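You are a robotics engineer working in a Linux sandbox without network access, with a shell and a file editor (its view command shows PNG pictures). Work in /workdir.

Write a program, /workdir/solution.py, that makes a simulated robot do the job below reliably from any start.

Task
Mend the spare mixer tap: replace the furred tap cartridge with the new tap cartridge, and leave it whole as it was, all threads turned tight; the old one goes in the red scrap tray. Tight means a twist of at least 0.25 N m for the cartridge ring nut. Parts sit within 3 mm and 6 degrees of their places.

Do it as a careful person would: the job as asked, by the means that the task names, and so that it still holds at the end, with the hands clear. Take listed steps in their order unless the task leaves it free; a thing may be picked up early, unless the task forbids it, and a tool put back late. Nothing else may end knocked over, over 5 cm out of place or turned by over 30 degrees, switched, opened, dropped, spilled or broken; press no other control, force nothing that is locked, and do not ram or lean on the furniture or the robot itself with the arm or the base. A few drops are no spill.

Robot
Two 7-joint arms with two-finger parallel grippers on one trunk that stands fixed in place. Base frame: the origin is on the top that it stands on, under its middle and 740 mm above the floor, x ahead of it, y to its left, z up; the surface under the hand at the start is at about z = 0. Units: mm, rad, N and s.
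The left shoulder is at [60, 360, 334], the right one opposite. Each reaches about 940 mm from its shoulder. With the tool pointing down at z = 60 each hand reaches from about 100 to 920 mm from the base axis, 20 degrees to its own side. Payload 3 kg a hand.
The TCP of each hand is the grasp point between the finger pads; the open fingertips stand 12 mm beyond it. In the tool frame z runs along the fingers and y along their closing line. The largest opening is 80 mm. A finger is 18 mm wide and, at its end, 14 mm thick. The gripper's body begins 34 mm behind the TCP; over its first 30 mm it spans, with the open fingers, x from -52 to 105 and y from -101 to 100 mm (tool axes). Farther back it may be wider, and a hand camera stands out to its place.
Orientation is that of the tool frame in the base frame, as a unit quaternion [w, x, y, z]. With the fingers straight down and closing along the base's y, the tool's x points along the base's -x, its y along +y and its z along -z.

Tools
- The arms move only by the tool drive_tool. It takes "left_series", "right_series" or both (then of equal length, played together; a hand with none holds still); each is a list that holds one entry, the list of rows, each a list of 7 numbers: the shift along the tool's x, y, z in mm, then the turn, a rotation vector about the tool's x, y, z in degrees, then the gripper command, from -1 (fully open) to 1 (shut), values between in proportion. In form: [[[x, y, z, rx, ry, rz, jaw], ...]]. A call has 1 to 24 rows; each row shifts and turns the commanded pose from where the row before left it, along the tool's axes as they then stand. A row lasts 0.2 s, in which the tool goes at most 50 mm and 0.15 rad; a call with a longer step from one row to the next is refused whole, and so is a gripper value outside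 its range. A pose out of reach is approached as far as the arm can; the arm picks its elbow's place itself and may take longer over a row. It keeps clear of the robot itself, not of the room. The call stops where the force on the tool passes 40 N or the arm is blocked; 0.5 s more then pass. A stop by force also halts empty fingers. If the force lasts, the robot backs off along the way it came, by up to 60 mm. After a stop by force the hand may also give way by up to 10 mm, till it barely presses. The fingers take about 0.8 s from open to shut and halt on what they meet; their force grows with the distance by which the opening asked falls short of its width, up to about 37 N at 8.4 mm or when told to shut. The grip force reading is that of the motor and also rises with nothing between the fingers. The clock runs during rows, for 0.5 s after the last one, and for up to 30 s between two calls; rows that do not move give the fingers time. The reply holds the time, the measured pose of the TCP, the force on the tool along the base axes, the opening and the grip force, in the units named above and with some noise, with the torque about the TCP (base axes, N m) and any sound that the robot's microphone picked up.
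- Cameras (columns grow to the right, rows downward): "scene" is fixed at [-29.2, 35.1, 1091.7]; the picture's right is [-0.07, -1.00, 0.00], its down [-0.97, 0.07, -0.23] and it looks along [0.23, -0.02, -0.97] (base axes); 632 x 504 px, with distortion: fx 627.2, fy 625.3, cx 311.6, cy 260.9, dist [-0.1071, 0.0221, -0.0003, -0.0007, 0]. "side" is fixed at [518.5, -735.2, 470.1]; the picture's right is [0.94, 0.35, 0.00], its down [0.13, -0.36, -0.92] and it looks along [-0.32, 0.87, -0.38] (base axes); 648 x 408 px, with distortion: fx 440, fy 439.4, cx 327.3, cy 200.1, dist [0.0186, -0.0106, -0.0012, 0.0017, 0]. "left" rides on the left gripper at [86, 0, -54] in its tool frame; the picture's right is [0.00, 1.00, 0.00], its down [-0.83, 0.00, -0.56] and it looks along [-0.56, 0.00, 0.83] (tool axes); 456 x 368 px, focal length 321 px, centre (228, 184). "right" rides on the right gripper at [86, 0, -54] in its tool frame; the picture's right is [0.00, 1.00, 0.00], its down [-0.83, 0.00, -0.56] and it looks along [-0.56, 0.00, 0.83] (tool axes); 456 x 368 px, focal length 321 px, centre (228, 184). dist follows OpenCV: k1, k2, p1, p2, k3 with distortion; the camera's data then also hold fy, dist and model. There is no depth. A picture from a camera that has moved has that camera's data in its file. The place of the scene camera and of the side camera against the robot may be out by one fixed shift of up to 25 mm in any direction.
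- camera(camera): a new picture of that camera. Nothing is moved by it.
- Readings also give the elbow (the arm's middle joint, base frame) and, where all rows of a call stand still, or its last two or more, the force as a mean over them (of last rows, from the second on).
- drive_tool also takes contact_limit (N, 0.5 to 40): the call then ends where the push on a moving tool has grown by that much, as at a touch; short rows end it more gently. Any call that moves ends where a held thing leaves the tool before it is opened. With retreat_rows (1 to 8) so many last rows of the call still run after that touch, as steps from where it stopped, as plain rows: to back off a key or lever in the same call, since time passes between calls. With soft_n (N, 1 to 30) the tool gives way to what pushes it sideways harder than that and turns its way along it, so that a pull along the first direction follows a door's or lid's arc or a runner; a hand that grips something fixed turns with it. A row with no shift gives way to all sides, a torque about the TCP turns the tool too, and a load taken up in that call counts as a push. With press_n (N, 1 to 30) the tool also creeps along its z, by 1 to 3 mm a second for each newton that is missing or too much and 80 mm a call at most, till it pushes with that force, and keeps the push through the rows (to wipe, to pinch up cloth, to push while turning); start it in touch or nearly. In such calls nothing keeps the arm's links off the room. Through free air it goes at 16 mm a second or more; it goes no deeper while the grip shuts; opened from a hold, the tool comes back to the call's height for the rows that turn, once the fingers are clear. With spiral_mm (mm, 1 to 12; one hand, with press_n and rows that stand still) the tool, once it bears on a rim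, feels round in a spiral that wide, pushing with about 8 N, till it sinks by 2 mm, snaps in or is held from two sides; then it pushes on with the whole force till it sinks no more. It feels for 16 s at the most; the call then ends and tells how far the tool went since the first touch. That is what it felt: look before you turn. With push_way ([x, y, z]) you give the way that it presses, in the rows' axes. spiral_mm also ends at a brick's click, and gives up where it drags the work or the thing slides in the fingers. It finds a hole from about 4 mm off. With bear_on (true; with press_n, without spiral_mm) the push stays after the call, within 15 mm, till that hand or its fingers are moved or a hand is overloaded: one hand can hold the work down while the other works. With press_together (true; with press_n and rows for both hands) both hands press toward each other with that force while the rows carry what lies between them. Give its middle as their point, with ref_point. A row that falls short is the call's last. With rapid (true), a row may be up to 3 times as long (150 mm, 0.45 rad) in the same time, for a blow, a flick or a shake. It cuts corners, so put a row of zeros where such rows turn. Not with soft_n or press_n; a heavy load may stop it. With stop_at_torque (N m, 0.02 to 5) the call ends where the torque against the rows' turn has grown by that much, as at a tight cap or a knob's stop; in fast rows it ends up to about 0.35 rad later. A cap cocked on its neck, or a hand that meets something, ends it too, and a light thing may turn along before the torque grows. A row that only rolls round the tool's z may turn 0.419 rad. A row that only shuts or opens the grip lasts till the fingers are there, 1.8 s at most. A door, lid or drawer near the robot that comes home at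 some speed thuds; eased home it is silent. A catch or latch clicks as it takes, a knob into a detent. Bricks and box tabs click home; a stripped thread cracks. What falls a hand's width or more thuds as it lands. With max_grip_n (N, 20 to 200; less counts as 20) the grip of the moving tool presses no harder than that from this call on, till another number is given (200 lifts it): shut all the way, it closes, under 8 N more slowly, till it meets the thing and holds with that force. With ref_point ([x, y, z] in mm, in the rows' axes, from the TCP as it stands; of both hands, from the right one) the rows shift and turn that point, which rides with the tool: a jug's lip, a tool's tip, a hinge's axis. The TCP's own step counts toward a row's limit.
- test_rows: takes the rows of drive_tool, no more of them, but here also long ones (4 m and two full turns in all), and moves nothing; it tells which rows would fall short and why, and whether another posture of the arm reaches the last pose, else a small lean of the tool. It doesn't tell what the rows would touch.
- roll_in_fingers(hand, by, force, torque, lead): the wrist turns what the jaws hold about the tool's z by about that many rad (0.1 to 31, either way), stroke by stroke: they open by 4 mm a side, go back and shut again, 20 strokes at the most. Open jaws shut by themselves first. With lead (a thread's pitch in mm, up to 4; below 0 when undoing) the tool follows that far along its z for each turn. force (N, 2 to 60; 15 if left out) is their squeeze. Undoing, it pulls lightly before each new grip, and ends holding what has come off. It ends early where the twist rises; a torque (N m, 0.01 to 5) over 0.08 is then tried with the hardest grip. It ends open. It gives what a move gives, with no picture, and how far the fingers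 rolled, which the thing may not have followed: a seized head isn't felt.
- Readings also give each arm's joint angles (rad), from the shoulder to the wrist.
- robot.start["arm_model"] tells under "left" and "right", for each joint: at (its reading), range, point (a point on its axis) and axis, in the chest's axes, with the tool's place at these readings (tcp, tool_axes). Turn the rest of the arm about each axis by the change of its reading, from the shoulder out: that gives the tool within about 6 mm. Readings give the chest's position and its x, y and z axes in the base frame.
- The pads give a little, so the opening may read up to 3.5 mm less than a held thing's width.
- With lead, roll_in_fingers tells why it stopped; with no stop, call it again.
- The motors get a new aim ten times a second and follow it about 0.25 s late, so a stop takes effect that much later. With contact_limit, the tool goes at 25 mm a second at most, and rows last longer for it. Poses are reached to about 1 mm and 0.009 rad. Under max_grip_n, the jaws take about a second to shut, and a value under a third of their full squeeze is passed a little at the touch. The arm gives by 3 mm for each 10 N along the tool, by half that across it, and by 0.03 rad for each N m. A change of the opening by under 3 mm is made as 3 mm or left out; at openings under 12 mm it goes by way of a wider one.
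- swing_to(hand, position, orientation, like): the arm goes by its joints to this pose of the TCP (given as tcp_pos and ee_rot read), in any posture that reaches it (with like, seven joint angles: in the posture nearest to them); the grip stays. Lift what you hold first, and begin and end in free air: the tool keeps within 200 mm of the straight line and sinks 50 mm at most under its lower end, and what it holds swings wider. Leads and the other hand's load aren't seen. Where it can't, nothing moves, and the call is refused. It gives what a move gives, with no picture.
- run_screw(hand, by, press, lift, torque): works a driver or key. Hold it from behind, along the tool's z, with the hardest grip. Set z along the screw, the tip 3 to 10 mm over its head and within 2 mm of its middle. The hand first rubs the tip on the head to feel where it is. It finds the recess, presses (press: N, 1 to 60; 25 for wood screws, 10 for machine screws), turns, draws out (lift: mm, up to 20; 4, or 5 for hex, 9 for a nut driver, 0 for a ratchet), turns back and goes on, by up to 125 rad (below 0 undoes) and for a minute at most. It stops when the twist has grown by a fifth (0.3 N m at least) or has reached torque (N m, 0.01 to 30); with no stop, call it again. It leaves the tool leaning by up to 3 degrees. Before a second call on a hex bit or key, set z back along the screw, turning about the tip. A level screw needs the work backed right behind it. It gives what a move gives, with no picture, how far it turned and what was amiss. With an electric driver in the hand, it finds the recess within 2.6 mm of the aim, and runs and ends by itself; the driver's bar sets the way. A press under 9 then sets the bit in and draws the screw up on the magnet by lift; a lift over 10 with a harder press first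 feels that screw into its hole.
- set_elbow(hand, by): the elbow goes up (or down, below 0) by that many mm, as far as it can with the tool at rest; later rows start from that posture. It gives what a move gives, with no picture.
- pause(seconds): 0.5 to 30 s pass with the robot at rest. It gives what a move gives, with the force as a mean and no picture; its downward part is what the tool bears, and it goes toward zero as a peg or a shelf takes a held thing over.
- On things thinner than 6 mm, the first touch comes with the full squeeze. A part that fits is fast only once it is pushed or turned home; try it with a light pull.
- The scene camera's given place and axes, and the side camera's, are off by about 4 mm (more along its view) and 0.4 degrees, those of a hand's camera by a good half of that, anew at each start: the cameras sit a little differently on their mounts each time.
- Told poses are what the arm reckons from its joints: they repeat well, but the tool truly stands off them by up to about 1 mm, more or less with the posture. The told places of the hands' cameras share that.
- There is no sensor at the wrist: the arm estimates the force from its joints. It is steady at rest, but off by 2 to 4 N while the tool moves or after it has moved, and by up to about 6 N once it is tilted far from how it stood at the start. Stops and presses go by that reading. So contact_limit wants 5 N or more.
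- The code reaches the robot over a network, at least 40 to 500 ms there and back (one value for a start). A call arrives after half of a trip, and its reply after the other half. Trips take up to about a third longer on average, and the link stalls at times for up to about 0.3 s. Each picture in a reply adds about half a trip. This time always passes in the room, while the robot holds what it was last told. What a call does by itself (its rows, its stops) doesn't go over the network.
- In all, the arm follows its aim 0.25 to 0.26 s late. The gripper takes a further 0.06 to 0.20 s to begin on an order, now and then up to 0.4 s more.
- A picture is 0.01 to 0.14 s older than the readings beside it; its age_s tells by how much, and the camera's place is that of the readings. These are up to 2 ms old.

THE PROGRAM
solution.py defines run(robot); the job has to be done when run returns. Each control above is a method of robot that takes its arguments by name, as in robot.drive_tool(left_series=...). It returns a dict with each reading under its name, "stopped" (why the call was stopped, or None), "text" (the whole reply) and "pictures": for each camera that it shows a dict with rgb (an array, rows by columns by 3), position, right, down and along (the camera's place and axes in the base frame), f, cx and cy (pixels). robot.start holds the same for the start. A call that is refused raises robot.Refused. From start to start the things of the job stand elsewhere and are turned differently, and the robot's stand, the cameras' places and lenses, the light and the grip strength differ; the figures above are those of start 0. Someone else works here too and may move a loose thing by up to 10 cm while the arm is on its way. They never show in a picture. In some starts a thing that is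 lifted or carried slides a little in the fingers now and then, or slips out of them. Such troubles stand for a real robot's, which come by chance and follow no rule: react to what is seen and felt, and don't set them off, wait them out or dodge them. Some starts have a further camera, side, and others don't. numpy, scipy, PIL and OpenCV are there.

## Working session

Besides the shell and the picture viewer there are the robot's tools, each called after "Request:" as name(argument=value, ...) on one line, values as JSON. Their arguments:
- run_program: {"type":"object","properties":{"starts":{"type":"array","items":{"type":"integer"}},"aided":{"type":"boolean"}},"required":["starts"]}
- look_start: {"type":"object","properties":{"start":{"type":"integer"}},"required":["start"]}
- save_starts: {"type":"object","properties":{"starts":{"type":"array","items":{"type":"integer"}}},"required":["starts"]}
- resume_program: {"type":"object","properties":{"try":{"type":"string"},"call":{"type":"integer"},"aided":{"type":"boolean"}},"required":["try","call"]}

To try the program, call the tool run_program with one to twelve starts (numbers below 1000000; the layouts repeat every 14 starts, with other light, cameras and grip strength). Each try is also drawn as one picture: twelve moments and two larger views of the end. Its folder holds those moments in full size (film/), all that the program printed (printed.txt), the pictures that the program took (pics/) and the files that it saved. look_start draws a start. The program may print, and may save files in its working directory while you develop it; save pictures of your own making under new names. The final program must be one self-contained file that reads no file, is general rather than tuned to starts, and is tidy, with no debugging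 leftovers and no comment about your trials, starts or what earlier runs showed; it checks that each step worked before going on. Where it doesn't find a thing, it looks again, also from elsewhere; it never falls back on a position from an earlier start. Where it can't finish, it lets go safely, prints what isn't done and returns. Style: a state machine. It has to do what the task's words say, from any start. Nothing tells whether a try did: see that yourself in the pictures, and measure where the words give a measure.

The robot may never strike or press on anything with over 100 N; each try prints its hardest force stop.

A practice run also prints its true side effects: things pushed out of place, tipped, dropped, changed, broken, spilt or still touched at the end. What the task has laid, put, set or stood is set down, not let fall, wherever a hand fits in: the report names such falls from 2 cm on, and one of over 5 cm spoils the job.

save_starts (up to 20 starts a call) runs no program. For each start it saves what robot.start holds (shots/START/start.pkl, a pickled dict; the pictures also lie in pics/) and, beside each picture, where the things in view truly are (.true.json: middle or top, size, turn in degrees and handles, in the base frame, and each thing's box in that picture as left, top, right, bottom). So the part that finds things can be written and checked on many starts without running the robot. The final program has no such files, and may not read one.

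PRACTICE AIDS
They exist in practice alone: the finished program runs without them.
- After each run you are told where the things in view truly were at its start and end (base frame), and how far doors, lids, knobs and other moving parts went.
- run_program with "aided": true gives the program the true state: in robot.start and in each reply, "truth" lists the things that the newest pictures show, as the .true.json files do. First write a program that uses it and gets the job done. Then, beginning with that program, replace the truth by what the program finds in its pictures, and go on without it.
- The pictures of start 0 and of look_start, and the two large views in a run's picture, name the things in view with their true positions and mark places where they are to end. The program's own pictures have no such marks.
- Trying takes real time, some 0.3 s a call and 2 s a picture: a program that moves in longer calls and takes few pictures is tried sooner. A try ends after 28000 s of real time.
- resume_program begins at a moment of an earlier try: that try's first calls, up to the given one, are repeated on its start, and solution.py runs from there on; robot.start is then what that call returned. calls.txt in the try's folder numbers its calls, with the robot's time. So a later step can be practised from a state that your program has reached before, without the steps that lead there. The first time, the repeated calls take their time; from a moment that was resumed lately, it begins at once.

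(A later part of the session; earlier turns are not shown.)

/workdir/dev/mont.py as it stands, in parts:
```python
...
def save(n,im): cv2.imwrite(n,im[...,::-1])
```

Request:
run_program(starts=[348,349,350,351,352,353,354,355,356,357,358,359])

```text
start 348: the program ran to its end; ended at 710 s after 428 calls; force stops 0; side effects: none; picture: runs/104_start348/film.png
truly, at the start (base frame, mm): new tap cartridge middle [206.0, 60.0, 34.0], turned -70.0 degrees; cartridge ring nut middle [210.0, 290.0, 96.0], turned 180.0 degrees; mixer lever middle [210.0, 324.0, 129.0], turned 180.0 degrees; scrap dish top [205.0, -210.0, 4.0], turned -90.0 degrees; hobby tool box lid middle [634.0, 640.0, 167.0], turned to -0.0 degrees (shut 0.0, open 105.0); leaflet middle [552.0, 187.0, 133.0], turned -91.0 degrees; hobby tool box middle [635.0, 640.0, 62.0], turned -90.0 degrees; third socket switch middle [758.0, -255.0, 287.0], turned to -7.0 degrees (shut -7.0, open 7.0)
truly, at the end (base frame, mm): new tap cartridge middle [210.0, 290.0, 95.0], turned -11.0 degrees; cartridge ring nut middle [210.0, 290.0, 96.0], turned -133.0 degrees; mixer lever middle [209.0, 324.0, 129.0], turned -179.0 degrees; furred tap cartridge middle [205.0, -211.0, 38.0], turned 90.0 degrees; scrap dish top [205.0, -210.0, 4.0], turned -90.0 degrees; fourth socket switch middle [758.0, -285.0, 287.0], turned to 7.0 degrees (shut -7.0, open 7.0); third socket switch middle [758.0, -255.0, 287.0], turned to -7.0 degrees (shut -7.0, open 7.0)
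truly, parts that move: hobby tool box lid turns from 0 (shut) to 105 (open) degrees: -0 at the start, -0 to -0 on the way, -0 at the end; third socket switch turns from -7 (shut) to 7 (open) degrees: -7 at the start, -7 to -7 on the way, -7 at the end; fourth socket switch turns from -7 (shut) to 7 (open) degrees: 7 at the start, 7 to 7 on the way, 7 at the end
The tap has its new cartridge, and the old one is in the scrap tray.

start 349: the program ran to its end; ended at 826 s after 459 calls; force stops 0; side effects: none; picture: runs/104_start349/film.png
truly, at the start (base frame, mm): new tap cartridge middle [131.0, 57.0, 34.0], turned -92.0 degrees; cartridge ring nut middle [210.0, 240.0, 96.0], turned 180.0 degrees; mixer lever middle [210.0, 274.0, 129.0], turned 180.0 degrees; scrap dish top [205.0, -260.0, 4.0], turned -90.0 degrees; leaflet middle [552.0, 52.0, 133.0], turned -94.0 degrees; hobby tool box lid middle [634.0, 590.0, 167.0], turned to -0.0 degrees (shut 0.0, open 105.0)
truly, at the end (base frame, mm): new tap cartridge middle [210.0, 240.0, 95.0], turned 148.0 degrees; cartridge ring nut middle [210.0, 240.0, 96.0], turned 135.0 degrees; mixer lever middle [210.0, 274.0, 129.0], turned -179.0 degrees; furred tap cartridge middle [186.0, -272.0, 38.0], turned 97.0 degrees; scrap dish top [205.0, -260.0, 4.0], turned -90.0 degrees; fourth socket switch middle [758.0, -335.0, 287.0], turned to 7.0 degrees (shut -7.0, open 7.0); third socket switch middle [758.0, -305.0, 287.0], turned to -7.0 degrees (shut -7.0, open 7.0)
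truly, parts that move: hobby tool box lid turns from 0 (shut) to 105 (open) degrees: -0 at the start, -0 to -0 on the way, -0 at the end; fourth socket switch turns from -7 (shut) to 7 (open) degrees: 7 at the start, 7 to 7 on the way, 7 at the end; third socket switch turns from -7 (shut) to 7 (open) degrees: -7 at the start, -7 to -7 on the way, -7 at the end
park: the part has slipped
Looking for the ring nut.
The lever does not go on; taking it anew.
fetch: the part has slipped
Looking for the lever.
The tap has its new cartridge, and the old one is in the scrap tray.

start 350: the program ran to its end; ended at 606 s after 350 calls; force stops 0; side effects: none; picture: runs/104_start350/film.png
truly, at the start (base frame, mm): new tap cartridge middle [171.0, -5.0, 34.0], turned -99.0 degrees; cartridge ring nut middle [260.0, 240.0, 96.0], turned 180.0 degrees; mixer lever middle [260.0, 274.0, 129.0], turned 180.0 degrees; scrap dish top [255.0, -260.0, 4.0], turned -90.0 degrees; leaflet middle [572.0, 45.0, 133.0], turned -94.0 degrees; hobby tool box lid middle [684.0, 590.0, 167.0], turned to -0.0 degrees (shut 0.0, open 105.0); hobby tool box middle [685.0, 590.0, 62.0], turned -90.0 degrees
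truly, at the end (base frame, mm): new tap cartridge middle [261.0, 240.0, 95.0], turned 172.0 degrees; cartridge ring nut middle [260.0, 240.0, 97.0], turned -59.0 degrees; mixer lever middle [260.0, 274.0, 129.0], turned 179.0 degrees; furred tap cartridge middle [244.0, -260.0, 38.0], turned 142.0 degrees; scrap dish top [255.0, -260.0, 4.0], turned -90.0 degrees; fourth socket switch middle [808.0, -335.0, 287.0], turned to 7.0 degrees (shut -7.0, open 7.0); third socket switch middle [808.0, -305.0, 287.0], turned to -7.0 degrees (shut -7.0, open 7.0)
truly, parts that move: hobby tool box lid turns from 0 (shut) to 105 (open) degrees: -0 at the start, -0 to -0 on the way, -0 at the end; third socket switch turns from -7 (shut) to 7 (open) degrees: -7 at the start, -7 to -7 on the way, -7 at the end; fourth socket switch turns from -7 (shut) to 7 (open) degrees: 7 at the start, 7 to 7 on the way, 7 at the end
The tap has its new cartridge, and the old one is in the scrap tray.

start 351: the program ran to its end; ended at 661 s after 393 calls; force stops 0; side effects: none; picture: runs/104_start351/film.png
truly, at the start (base frame, mm): new tap cartridge middle [250.0, 476.0, 34.0], turned -90.0 degrees; cartridge ring nut middle [354.0, 339.0, 96.0], turned 135.0 degrees; mixer lever middle [377.0, 363.0, 129.0], turned 135.0 degrees; scrap dish top [162.0, 190.0, 4.0], turned 37.0 degrees; leaflet middle [380.0, 26.0, 133.0], turned -134.0 degrees; red scrap tray middle [162.0, 190.0, 13.0], turned 37.0 degrees
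truly, at the end (base frame, mm): new tap cartridge middle [354.0, 339.0, 95.0], turned -68.0 degrees; cartridge ring nut middle [354.0, 339.0, 96.0], turned -98.0 degrees; mixer lever middle [378.0, 363.0, 129.0], turned 134.0 degrees; furred tap cartridge middle [165.0, 208.0, 38.0], turned 79.0 degrees; scrap dish top [162.0, 190.0, 4.0], turned 37.0 degrees; leaflet middle [380.0, 26.0, 133.0], turned -134.0 degrees; third socket switch middle [356.0, -434.0, 287.0], turned to -7.0 degrees (shut -7.0, open 7.0); fourth socket switch middle [335.0, -455.0, 287.0], turned to 7.0 degrees (shut -7.0, open 7.0)
truly, parts that move: third socket switch turns from -7 (shut) to 7 (open) degrees: -7 at the start, -7 to -7 on the way, -7 at the end; fourth socket switch turns from -7 (shut) to 7 (open) degrees: 7 at the start, 7 to 7 on the way, 7 at the end; hobby tool box lid turns from 0 (shut) to 105 (open) degrees: -0 at the start, -0 to -0 on the way, -0 at the end
Looking for the new cartridge.
The tap has its new cartridge, and the old one is in the scrap tray.

start 352: the program ran to its end; ended at 850 s after 437 calls; force stops 0; side effects: none; picture: runs/104_start352/film.png
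truly, at the start (base frame, mm): new tap cartridge middle [336.0, 303.0, 34.0], turned -82.0 degrees; cartridge ring nut middle [210.0, 290.0, 96.0], turned 180.0 degrees; mixer lever middle [210.0, 324.0, 129.0], turned 180.0 degrees; scrap dish top [205.0, -210.0, 4.0], turned -90.0 degrees; leaflet middle [547.0, 103.0, 133.0], turned -82.0 degrees; hobby tool box lid middle [634.0, 640.0, 167.0], turned to -0.0 degrees (shut 0.0, open 105.0); third socket switch middle [758.0, -255.0, 287.0], turned to -7.0 degrees (shut -7.0, open 7.0); fourth socket switch middle [758.0, -285.0, 287.0], turned to 7.0 degrees (shut -7.0, open 7.0)
truly, at the end (base frame, mm): new tap cartridge middle [210.0, 289.0, 95.0], turned -157.0 degrees; cartridge ring nut middle [210.0, 290.0, 96.0], turned -134.0 degrees; mixer lever middle [210.0, 324.0, 129.0], turned -180.0 degrees; furred tap cartridge middle [198.0, -214.0, 38.0], turned 100.0 degrees; scrap dish top [205.0, -210.0, 4.0], turned -90.0 degrees; fourth socket switch middle [758.0, -285.0, 287.0], turned to 7.0 degrees (shut -7.0, open 7.0); third socket switch middle [758.0, -255.0, 287.0], turned to -7.0 degrees (shut -7.0, open 7.0)
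truly, parts that move: hobby tool box lid turns from 0 (shut) to 105 (open) degrees: -0 at the start, -0 to -0 on the way, -0 at the end; third socket switch turns from -7 (shut) to 7 (open) degrees: -7 at the start, -7 to -7 on the way, -7 at the end; fourth socket switch turns from -7 (shut) to 7 (open) degrees: 7 at the start, 7 to 7 on the way, 7 at the end
park: the part has slipped
Looking for the lever.
The tap has its new cartridge, and the old one is in the scrap tray.

start 353: the program ran to its end; ended at 640 s after 425 calls; force stops 0; side effects: none; picture: runs/104_start353/film.png
truly, at the start (base frame, mm): new tap cartridge middle [148.0, 132.0, 34.0], turned -26.0 degrees; cartridge ring nut middle [210.0, 290.0, 96.0], turned 180.0 degrees; mixer lever middle [210.0, 324.0, 129.0], turned 180.0 degrees; scrap dish top [205.0, -210.0, 4.0], turned -90.0 degrees; leaflet middle [515.0, 194.0, 133.0], turned -78.0 degrees; hobby tool box lid middle [634.0, 640.0, 167.0], turned to -0.0 degrees (shut 0.0, open 105.0); third socket switch middle [758.0, -255.0, 287.0], turned to -7.0 degrees (shut -7.0, open 7.0); fourth socket switch middle [758.0, -285.0, 287.0], turned to 7.0 degrees (shut -7.0, open 7.0); hobby tool box middle [635.0, 640.0, 62.0], turned -90.0 degrees
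truly, at the end (base frame, mm): new tap cartridge middle [209.0, 290.0, 95.0], turned 19.0 degrees; cartridge ring nut middle [210.0, 290.0, 96.0], turned -135.0 degrees; mixer lever middle [210.0, 324.0, 130.0], turned 180.0 degrees; furred tap cartridge middle [196.0, -217.0, 38.0], turned 113.0 degrees; scrap dish top [205.0, -210.0, 4.0], turned -90.0 degrees; fourth socket switch middle [758.0, -285.0, 287.0], turned to 7.0 degrees (shut -7.0, open 7.0); third socket switch middle [758.0, -255.0, 287.0], turned to -7.0 degrees (shut -7.0, open 7.0)
truly, parts that move: hobby tool box lid turns from 0 (shut) to 105 (open) degrees: -0 at the start, -0 to -0 on the way, -0 at the end; third socket switch turns from -7 (shut) to 7 (open) degrees: -7 at the start, -7 to -7 on the way, -7 at the end; fourth socket switch turns from -7 (shut) to 7 (open) degrees: 7 at the start, 7 to 7 on the way, 7 at the end
The tap has its new cartridge, and the old one is in the scrap tray.

start 354: the program ran to its end; ended at 720 s after 433 calls; force stops 0; side effects: none; picture: runs/104_start354/film.png
truly, at the start (base frame, mm): new tap cartridge middle [216.0, 175.0, 34.0], turned -125.0 degrees; cartridge ring nut middle [210.0, 290.0, 96.0], turned 180.0 degrees; mixer lever middle [210.0, 324.0, 129.0], turned 180.0 degrees; scrap dish top [205.0, -210.0, 4.0], turned -90.0 degrees; leaflet middle [576.0, 159.0, 133.0], turned -79.0 degrees; hobby tool box lid middle [634.0, 640.0, 167.0], turned to -0.0 degrees (shut 0.0, open 105.0); hobby tool box middle [635.0, 640.0, 62.0], turned -90.0 degrees; third socket switch middle [758.0, -255.0, 287.0], turned to -7.0 degrees (shut -7.0, open 7.0)
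truly, at the end (base frame, mm): new tap cartridge middle [210.0, 290.0, 95.0], turned -92.0 degrees; cartridge ring nut middle [210.0, 290.0, 96.0], turned -127.0 degrees; mixer lever middle [210.0, 324.0, 129.0], turned 179.0 degrees; furred tap cartridge middle [200.0, -209.0, 38.0], turned 110.0 degrees; scrap dish top [205.0, -210.0, 4.0], turned -90.0 degrees; fourth socket switch middle [758.0, -285.0, 287.0], turned to 7.0 degrees (shut -7.0, open 7.0); third socket switch middle [758.0, -255.0, 287.0], turned to -7.0 degrees (shut -7.0, open 7.0)
truly, parts that move: hobby tool box lid turns from 0 (shut) to 105 (open) degrees: -0 at the start, -0 to -0 on the way, -0 at the end; third socket switch turns from -7 (shut) to 7 (open) degrees: -7 at the start, -7 to -7 on the way, -7 at the end; fourth socket switch turns from -7 (shut) to 7 (open) degrees: 7 at the start, 7 to 7 on the way, 7 at the end
The tap has its new cartridge, and the old one is in the scrap tray.

start 355: the program ran to its end; ended at 717 s after 367 calls; force stops 0; side effects: none; picture: runs/104_start355/film.png
truly, at the start (base frame, mm): new tap cartridge middle [127.0, 31.0, 34.0], turned 96.0 degrees; cartridge ring nut middle [260.0, 240.0, 96.0], turned -180.0 degrees; mixer lever middle [260.0, 274.0, 129.0], turned -180.0 degrees; scrap dish top [255.0, -260.0, 4.0], turned -90.0 degrees; leaflet middle [632.0, 128.0, 133.0], turned -105.0 degrees; hobby tool box lid middle [684.0, 590.0, 167.0], turned to -0.0 degrees (shut 0.0, open 105.0)
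truly, at the end (base frame, mm): new tap cartridge middle [260.0, 240.0, 95.0], turned 128.0 degrees; cartridge ring nut middle [260.0, 240.0, 96.0], turned -74.0 degrees; mixer lever middle [261.0, 274.0, 129.0], turned 179.0 degrees; furred tap cartridge middle [240.0, -267.0, 38.0], turned 139.0 degrees; scrap dish top [255.0, -260.0, 4.0], turned -90.0 degrees; fourth socket switch middle [809.0, -335.0, 287.0], turned to 7.0 degrees (shut -7.0, open 7.0)
truly, parts that move: hobby tool box lid turns from 0 (shut) to 105 (open) degrees: -0 at the start, -0 to -0 on the way, -0 at the end; fourth socket switch turns from -7 (shut) to 7 (open) degrees: 7 at the start, 7 to 7 on the way, 7 at the end; third socket switch turns from -7 (shut) to 7 (open) degrees: -7 at the start, -7 to -7 on the way, -7 at the end
The tap has its new cartridge, and the old one is in the scrap tray.

start 356: the program ran to its end; ended at 625 s after 357 calls; force stops 0; side effects: none; picture: runs/104_start356/film.png
truly, at the start (base frame, mm): new tap cartridge middle [193.0, -54.0, 34.0], turned -52.0 degrees; cartridge ring nut middle [260.0, 140.0, 96.0], turned -180.0 degrees; mixer lever middle [260.0, 174.0, 129.0], turned -180.0 degrees; scrap dish top [255.0, -360.0, 4.0], turned -90.0 degrees; hobby tool box lid middle [684.0, 490.0, 167.0], turned to -0.0 degrees (shut 0.0, open 105.0); leaflet middle [564.0, 37.0, 133.0], turned -98.0 degrees; third socket switch middle [809.0, -405.0, 287.0], turned to -7.0 degrees (shut -7.0, open 7.0); fourth socket switch middle [809.0, -435.0, 287.0], turned to 7.0 degrees (shut -7.0, open 7.0); hobby tool box middle [685.0, 490.0, 62.0], turned -90.0 degrees
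truly, at the end (base frame, mm): new tap cartridge middle [260.0, 140.0, 95.0], turned -95.0 degrees; cartridge ring nut middle [260.0, 140.0, 97.0], turned -85.0 degrees; mixer lever middle [260.0, 174.0, 129.0], turned 179.0 degrees; furred tap cartridge middle [242.0, -353.0, 38.0], turned 127.0 degrees; fourth socket switch middle [809.0, -435.0, 287.0], turned to 7.0 degrees (shut -7.0, open 7.0); third socket switch middle [809.0, -405.0, 287.0], turned to -7.0 degrees (shut -7.0, open 7.0)
truly, parts that move: hobby tool box lid turns from 0 (shut) to 105 (open) degrees: -0 at the start, -0 to -0 on the way, -0 at the end; third socket switch turns from -7 (shut) to 7 (open) degrees: -7 at the start, -7 to -7 on the way, -7 at the end; fourth socket switch turns from -7 (shut) to 7 (open) degrees: 7 at the start, 7 to 7 on the way, 7 at the end
Looking for the new cartridge.
The tap has its new cartridge, and the old one is in the scrap tray.

start 357: the program ran to its end; ended at 686 s after 404 calls; force stops 0; side effects: none; picture: runs/104_start357/film.png
truly, at the start (base frame, mm): new tap cartridge middle [103.0, 79.0, 34.0], turned 28.0 degrees; cartridge ring nut middle [260.0, 140.0, 96.0], turned -180.0 degrees; mixer lever middle [260.0, 174.0, 129.0], turned -180.0 degrees; scrap dish top [255.0, -360.0, 4.0], turned -90.0 degrees; hobby tool box lid middle [684.0, 490.0, 167.0], turned to -0.0 degrees (shut 0.0, open 105.0); leaflet middle [553.0, -47.0, 133.0], turned -87.0 degrees; hobby tool box middle [685.0, 490.0, 62.0], turned -90.0 degrees
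truly, at the end (base frame, mm): new tap cartridge middle [260.0, 141.0, 95.0], turned 88.0 degrees; cartridge ring nut middle [260.0, 140.0, 96.0], turned -55.0 degrees; mixer lever middle [260.0, 174.0, 129.0], turned 180.0 degrees; furred tap cartridge middle [231.0, -361.0, 26.0], turned -128.0 degrees; scrap dish top [255.0, -360.0, 4.0], turned -90.0 degrees
truly, parts that move: hobby tool box lid turns from 0 (shut) to 105 (open) degrees: -0 at the start, -0 to -0 on the way, -0 at the end; fourth socket switch turns from -7 (shut) to 7 (open) degrees: 7 at the start, 7 to 7 on the way, 7 at the end
scrap: the part has slipped
Looking for the old cartridge.
Looking for the old cartridge.
The tap has its new cartridge, and the old one is in the scrap tray.

start 358: the program ran to its end; ended at 663 s after 399 calls; force stops 0; side effects: none; picture: runs/104_start358/film.png
truly, at the start (base frame, mm): new tap cartridge middle [138.0, 120.0, 34.0], turned 155.0 degrees; cartridge ring nut middle [260.0, 240.0, 96.0], turned -180.0 degrees; mixer lever middle [260.0, 274.0, 129.0], turned -180.0 degrees; scrap dish top [255.0, -260.0, 4.0], turned -90.0 degrees; leaflet middle [560.0, 53.0, 133.0], turned -83.0 degrees; hobby tool box lid middle [684.0, 590.0, 167.0], turned to -0.0 degrees (shut 0.0, open 105.0); hobby tool box middle [685.0, 590.0, 62.0], turned -90.0 degrees
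truly, at the end (base frame, mm): new tap cartridge middle [260.0, 241.0, 95.0], turned 154.0 degrees; cartridge ring nut middle [260.0, 240.0, 97.0], turned -59.0 degrees; mixer lever middle [261.0, 274.0, 130.0], turned 179.0 degrees; furred tap cartridge middle [251.0, -251.0, 38.0], turned 130.0 degrees; scrap dish top [255.0, -260.0, 4.0], turned -90.0 degrees; fourth socket switch middle [809.0, -335.0, 287.0], turned to 7.0 degrees (shut -7.0, open 7.0); third socket switch middle [809.0, -305.0, 287.0], turned to -7.0 degrees (shut -7.0, open 7.0)
truly, parts that move: hobby tool box lid turns from 0 (shut) to 105 (open) degrees: -0 at the start, -0 to -0 on the way, -0 at the end; third socket switch turns from -7 (shut) to 7 (open) degrees: -7 at the start, -7 to -7 on the way, -7 at the end; fourth socket switch turns from -7 (shut) to 7 (open) degrees: 7 at the start, 7 to 7 on the way, 7 at the end
Looking for the new cartridge.
fetch: the part has slipped
Looking for the lever.
The tap has its new cartridge, and the old one is in the scrap tray.

start 359: the program ran to its end; ended at 877 s after 471 calls; force stops 1, the hardest at 40 N; side effects: none; picture: runs/104_start359/film.png
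truly, at the start (base frame, mm): new tap cartridge middle [385.0, 228.0, 34.0], turned -133.0 degrees; cartridge ring nut middle [260.0, 140.0, 96.0], turned 180.0 degrees; mixer lever middle [260.0, 174.0, 129.0], turned 180.0 degrees; scrap dish top [185.0, -42.0, 4.0], turned -96.0 degrees; leaflet middle [619.0, 41.0, 133.0], turned -107.0 degrees; hobby tool box lid middle [684.0, 490.0, 167.0], turned to -0.0 degrees (shut 0.0, open 105.0)
truly, at the end (base frame, mm): new tap cartridge middle [260.0, 140.0, 95.0], turned 122.0 degrees; cartridge ring nut middle [260.0, 140.0, 97.0], turned -62.0 degrees; mixer lever middle [260.0, 174.0, 129.0], turned -180.0 degrees; furred tap cartridge middle [190.0, -40.0, 38.0], turned -99.0 degrees; scrap dish top [185.0, -42.0, 4.0], turned -96.0 degrees; third socket switch middle [808.0, -405.0, 287.0], turned to -7.0 degrees (shut -7.0, open 7.0)
truly, parts that move: hobby tool box lid turns from 0 (shut) to 105 (open) degrees: -0 at the start, -0 to -0 on the way, -0 at the end; third socket switch turns from -7 (shut) to 7 (open) degrees: -7 at the start, -7 to -7 on the way, -7 at the end; fourth socket switch turns from -7 (shut) to 7 (open) degrees: 7 at the start, 7 to 7 on the way, 7 at the end
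The ring nut does not go on; taking it anew.
The lever does not go on; taking it anew.
park: the part has slipped
Looking for the lever.
The tap has its new cartridge, and the old one is in the scrap tray.
```

View /workdir/runs/104_start357/film.png

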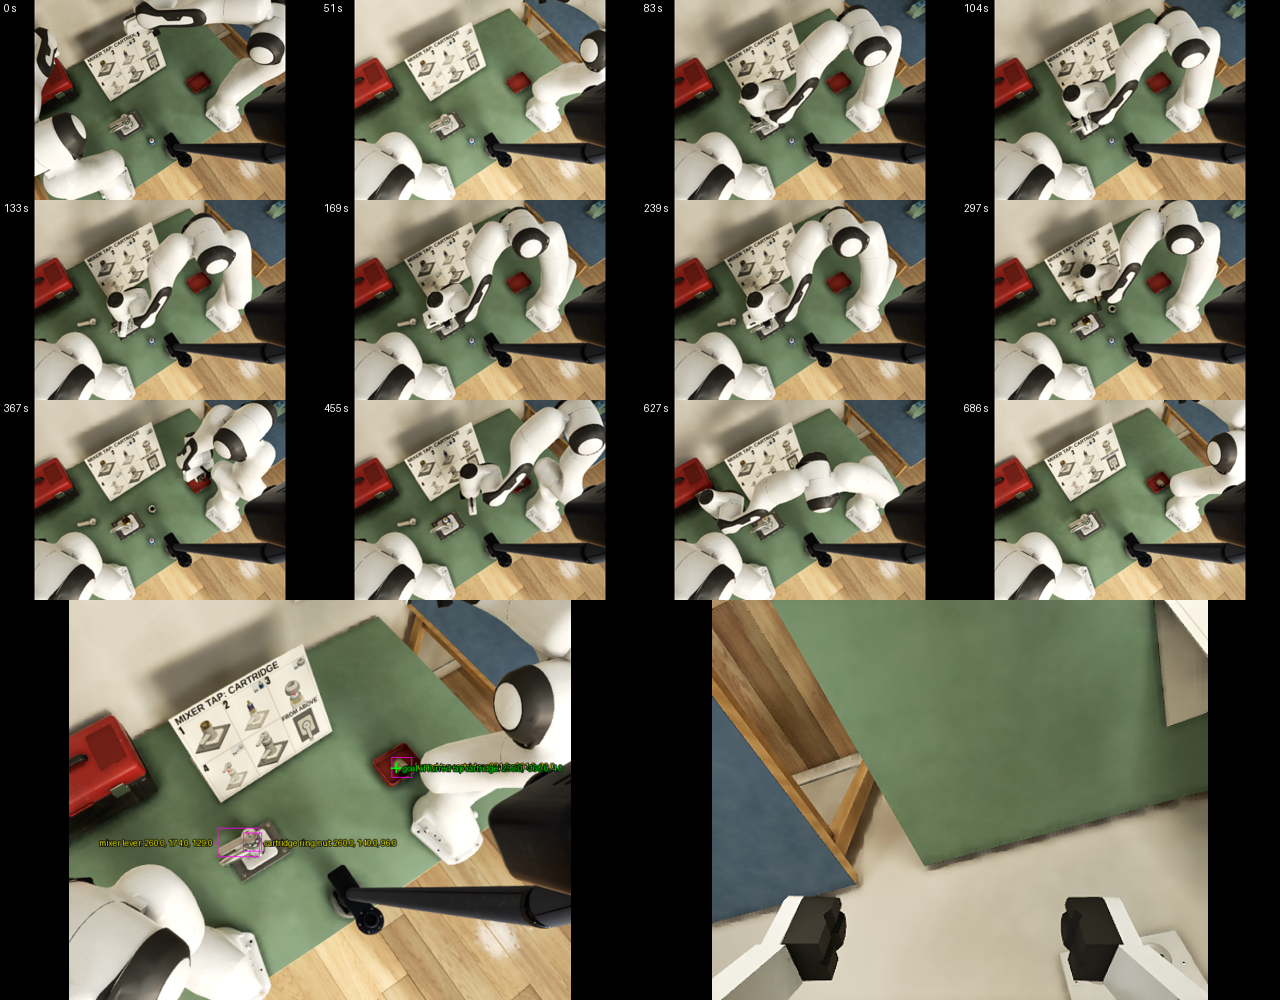

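View /workdir/runs/104_start359/film.png

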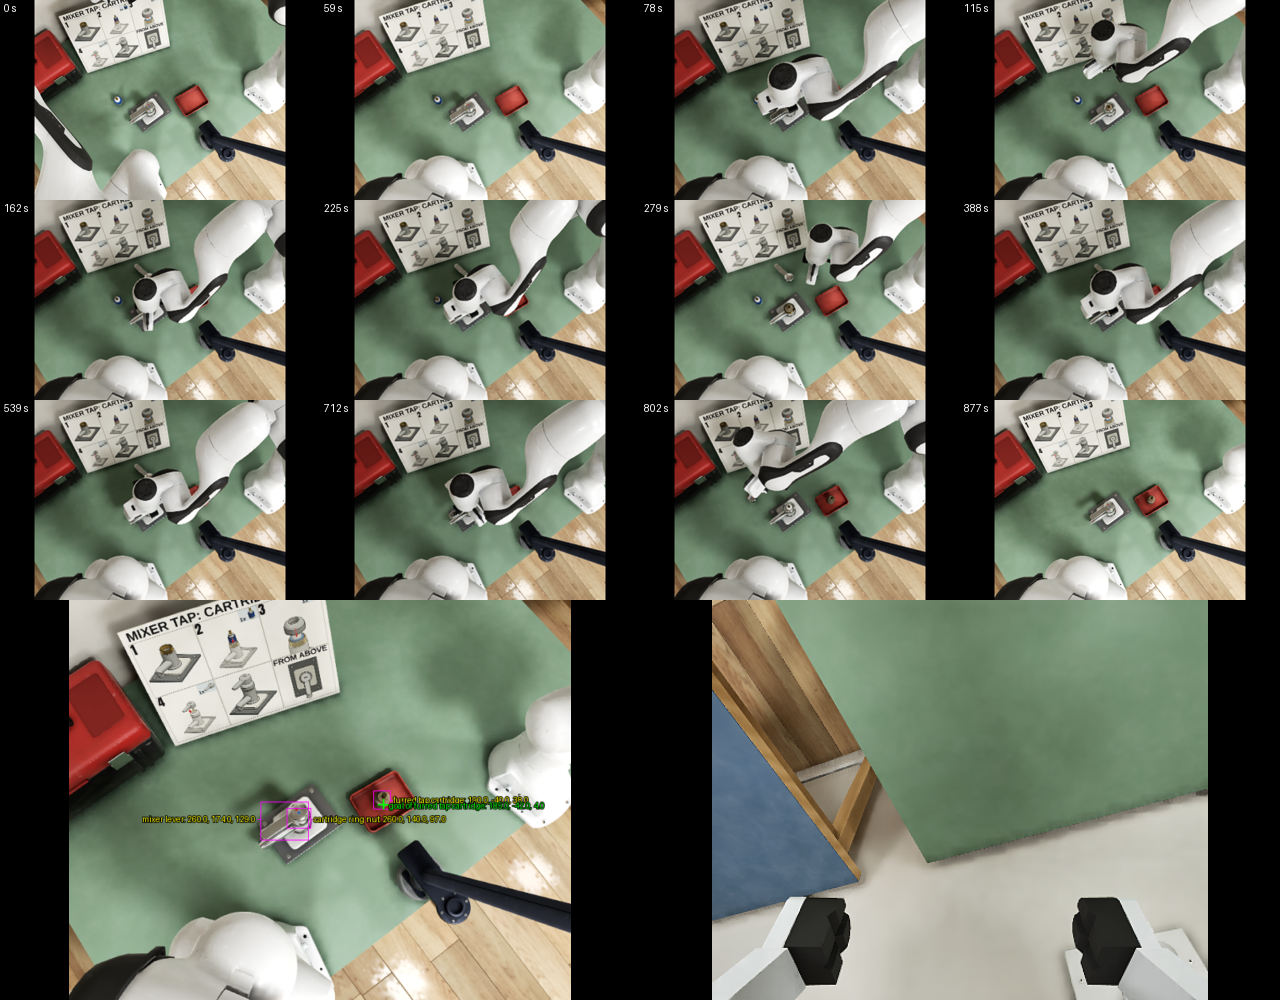

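```bash
cd /workdir && ls runs/104_start357 runs/104_start357/pics | head -120; grep -n "def scrap" -A70 solution.py | head -150
```

```text
runs/104_start357:
calls.txt
film
film.png
pics
printed.txt
solution.py

runs/104_start357/pics:
000_left.json
000_left.png
000_right.json
000_right.png
000_scene.json
000_scene.png
000_side.json
000_side.png
019_scene.json
019_scene.png
021_right.json
021_right.png
024_right.json
024_right.png
025_scene.json
025_scene.png
029_right.json
029_right.png
035_right.json
035_right.png
039_right.json
039_right.png
045_right.json
045_right.png
049_right.json
049_right.png
052_right.json
052_right.png
053_scene.json
053_scene.png
067_right.json
067_right.png
073_right.json
073_right.png
078_right.json
078_right.png
086_right.json
086_right.png
167_right.json
167_right.png
174_right.json
174_right.png
180_right.json
180_right.png
186_right.json
186_right.png
190_right.json
190_right.png
201_right.json
201_right.png
206_right.json
206_right.png
211_right.json
211_right.png
227_right.json
227_right.png
231_right.json
231_right.png
236_right.json
236_right.png
238_right.json
238_right.png
242_right.json
242_right.png
247_right.json
247_right.png
249_right.json
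249_right.png
255_right.json
255_right.png
263_right.json
263_right.png
265_right.json
265_right.png
270_right.json
270_right.png
277_right.json
277_right.png
293_right.json
293_right.png
299_right.json
299_right.png
303_right.json
303_right.png
305_right.json
305_right.png
309_right.json
309_right.png
315_right.json
315_right.png
324_right.json
324_right.png
403_right.json
403_right.png
410_right.json
410_right.png
413_right.json
413_right.png
417_right.json
417_right.png
422_right.json
422_right.png
442_right.json
442_right.png
448_scene.json
448_scene.png
1316:    def scrap(self):
1317-        arm, height = self.arm, TRAY_RIM + 18
1318-        for leeway in (25, 25, 45, 45):
1319-            poses, costs = self.tray_poses()
1320-            if arm.reach(raised(poses, height - TRAY_FLOOR), costs, 0, onward=TRAY_FLOOR - height) is None:
1321-                return self.hand_over()
1322-            floor = spot_tray_floor(arm.look(), self.tray.foot)
1323-            if floor is not None and apart(floor, self.held().at(OLD.middle)) < leeway:
1324-                break
1325-            self.find_tray(floor)
1326-        else:
1327-            raise Trouble("the scrap tray is not under the hand")
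1328-        try:
1329-            arm.move(arm.pose + np.r_[(floor - self.held().at(OLD.middle))[:2] / 2, 0, 0, 0])
1330-            lie = self.touch_down(TRAY_FLOOR)
1331-        except OutOfReach:
1332-            self.lift()
1333-            return self.hand_over()
1334-        self.release()
1335-        self.scrapped = self.shows_in_tray(arm.look())
1336-        return State.DECIDE if self.scrapped else self.lose(OLD, lie.foot)
1337-
1338-    def mount(self):
1339-        arm, part = self.arm, self.part
1340-        entry = MOUTH if part is NEW else STEM_TOP
1341-        home = part.seat + (THREAD_PITCH * THREAD_TURN / 360 if part is NUT else 0)
1342-        if arm is not self.worker or abs(self.hold.upright_pitch) > (27 if part is NEW else 14):
1343-            return State.PARK
1344-        if part is LEVER:
1345-            yaws = [self.tap.heading + arm.measured()[3] - self.held().heading]
1346-        elif part is NUT:
1347-            yaws = self.strokes[1] - np.arange(0, 30, 5.0)
1348-        else:
1349-            yaws = np.arange(0, 360, 15.0)
1350-        poses = np.array([self.hold.pose_for(self.tap.foot, home, yaw) for yaw in yaws])
1351-        costs = arm.cost(raised(poses, -8 * (part is NEW)), 0, self.around(part))
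1352-        if part is NUT:
1353-            costs += self.strokes[1] - yaws
1354-        pose = arm.reach(raised(poses, entry + 20 - home), costs, 0, onward=home - entry - 20)
1355-        if pose is None:
1356-            return State.PARK
1357-
1358-        for ahead, aside in ((0, 0), (0, 0), (1.6, 0), (-1.6, 0), (0, 1.6), (0, -1.6)):
1359-            view = arm.look()
1360-            self.see_held(view)
1361-            aim = self.see_tap(view).foot + ahead * level(pose[3]) + aside * level(pose[3] + 90)
1362-            arm.move(self.hold.pose_for(aim, entry + 5, pose[3]), rest=2)
1363-            arm.settle(0.5)
1364-            arm.lower(self.hold.pose_for(aim, home - 1, pose[3]))
1365-            if part is LEVER and self.held().foot[2] > home + 3.5:
1366-                arm.feel_in()
1367-            if self.held().foot[2] < home + 3.5:
1368-                break
1369-            arm.move(raised(arm.pose, entry + 20 - self.held().foot[2]), step=8, rest=1)
1370-        else:
1371-            print(f"The {part.name} does not go on; taking it anew.")
1372-            return State.PARK
1373-
1374-        arm.press({NEW: 26, NUT: 7, LEVER: 33}[part], 5)
1375-        self.note(part, Lie.standing(self.tap.foot, home, self.tap.heading))
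1376-        self.release()
1377-        for _ in range(2):
1378-            if part is LEVER and not arm.latched:
1379-                self.press_lever()
1380-        if not self.check_seat(part, home) or part is LEVER and not arm.latched:
1381-            return self.lose(part, self.tap.foot)
1382-        if part is not NUT:
1383-            self.fitted.append(part)
1384-        return State.DECIDE
1385-
1386-    def tighten(self):
```

```bash
cd /workdir && python3 - <<'E'
from PIL import Image, ImageDraw
names=['211','227','231','236','238','242','247','249','255','263','442']
ims=[]
for n in names:
    im=Image.open(f'runs/104_start357/pics/{n}_right.png').convert('RGB')
    ImageDraw.Draw(im).text((5,5),n,fill=(255,255,0)); ims.append(im)
w,h=ims[0].size
M=Image.new('RGB',(w*4,h*3))
for i,im in enumerate(ims): M.paste(im,((i%4)*w,(i//4)*h))
M.save('dev/m357.png')
E
sed -n 200,262p runs/104_start357/calls.txt | cut -c1-170
```

```text
200 341.2 s camera
201 345.9 s drive_tool
202 346.1 s test_rows
203 347.9 s drive_tool
204 348.1 s camera
205 351.8 s drive_tool
206 351.9 s camera
207 354.3 s drive_tool
208 357.0 s drive_tool
209 358.9 s drive_tool
210 359.0 s camera
211 359.8 s test_rows
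212 365.7 s drive_tool
213 367.3 s set_elbow
214 367.5 s camera
215 368.5 s drive_tool
216 368.7 s camera
217 373.0 s drive_tool
218 374.3 s drive_tool
219 376.2 s drive_tool
220 377.3 s drive_tool
221 378.8 s drive_tool
222 379.0 s camera
223 382.5 s drive_tool
224 383.9 s set_elbow
225 384.1 s test_rows
226 387.8 s drive_tool
227 389.0 s set_elbow
228 390.0 s drive_tool
229 390.2 s camera
230 393.8 s drive_tool
231 393.9 s camera
232 396.3 s drive_tool
233 397.4 s drive_tool
234 399.9 s drive_tool
235 401.8 s drive_tool
236 401.9 s camera
237 403.6 s set_elbow
238 403.8 s test_rows
239 405.3 s drive_tool
240 407.6 s drive_tool
241 408.8 s set_elbow
242 408.9 s camera
243 410.8 s drive_tool
244 411.9 s drive_tool
245 413.0 s drive_tool
246 416.7 s drive_tool
247 418.4 s drive_tool
248 420.0 s drive_tool
249 421.7 s drive_tool
250 423.2 s drive_tool
251 424.5 s drive_tool
252 426.2 s drive_tool
253 427.9 s drive_tool
254 428.9 s drive_tool
255 430.2 s drive_tool
256 431.3 s drive_tool
257 431.5 s camera
258 434.3 s drive_tool
259 434.5 s test_rows
260 436.2 s drive_tool
261 437.3 s drive_tool
262 438.3 s drive_tool
```

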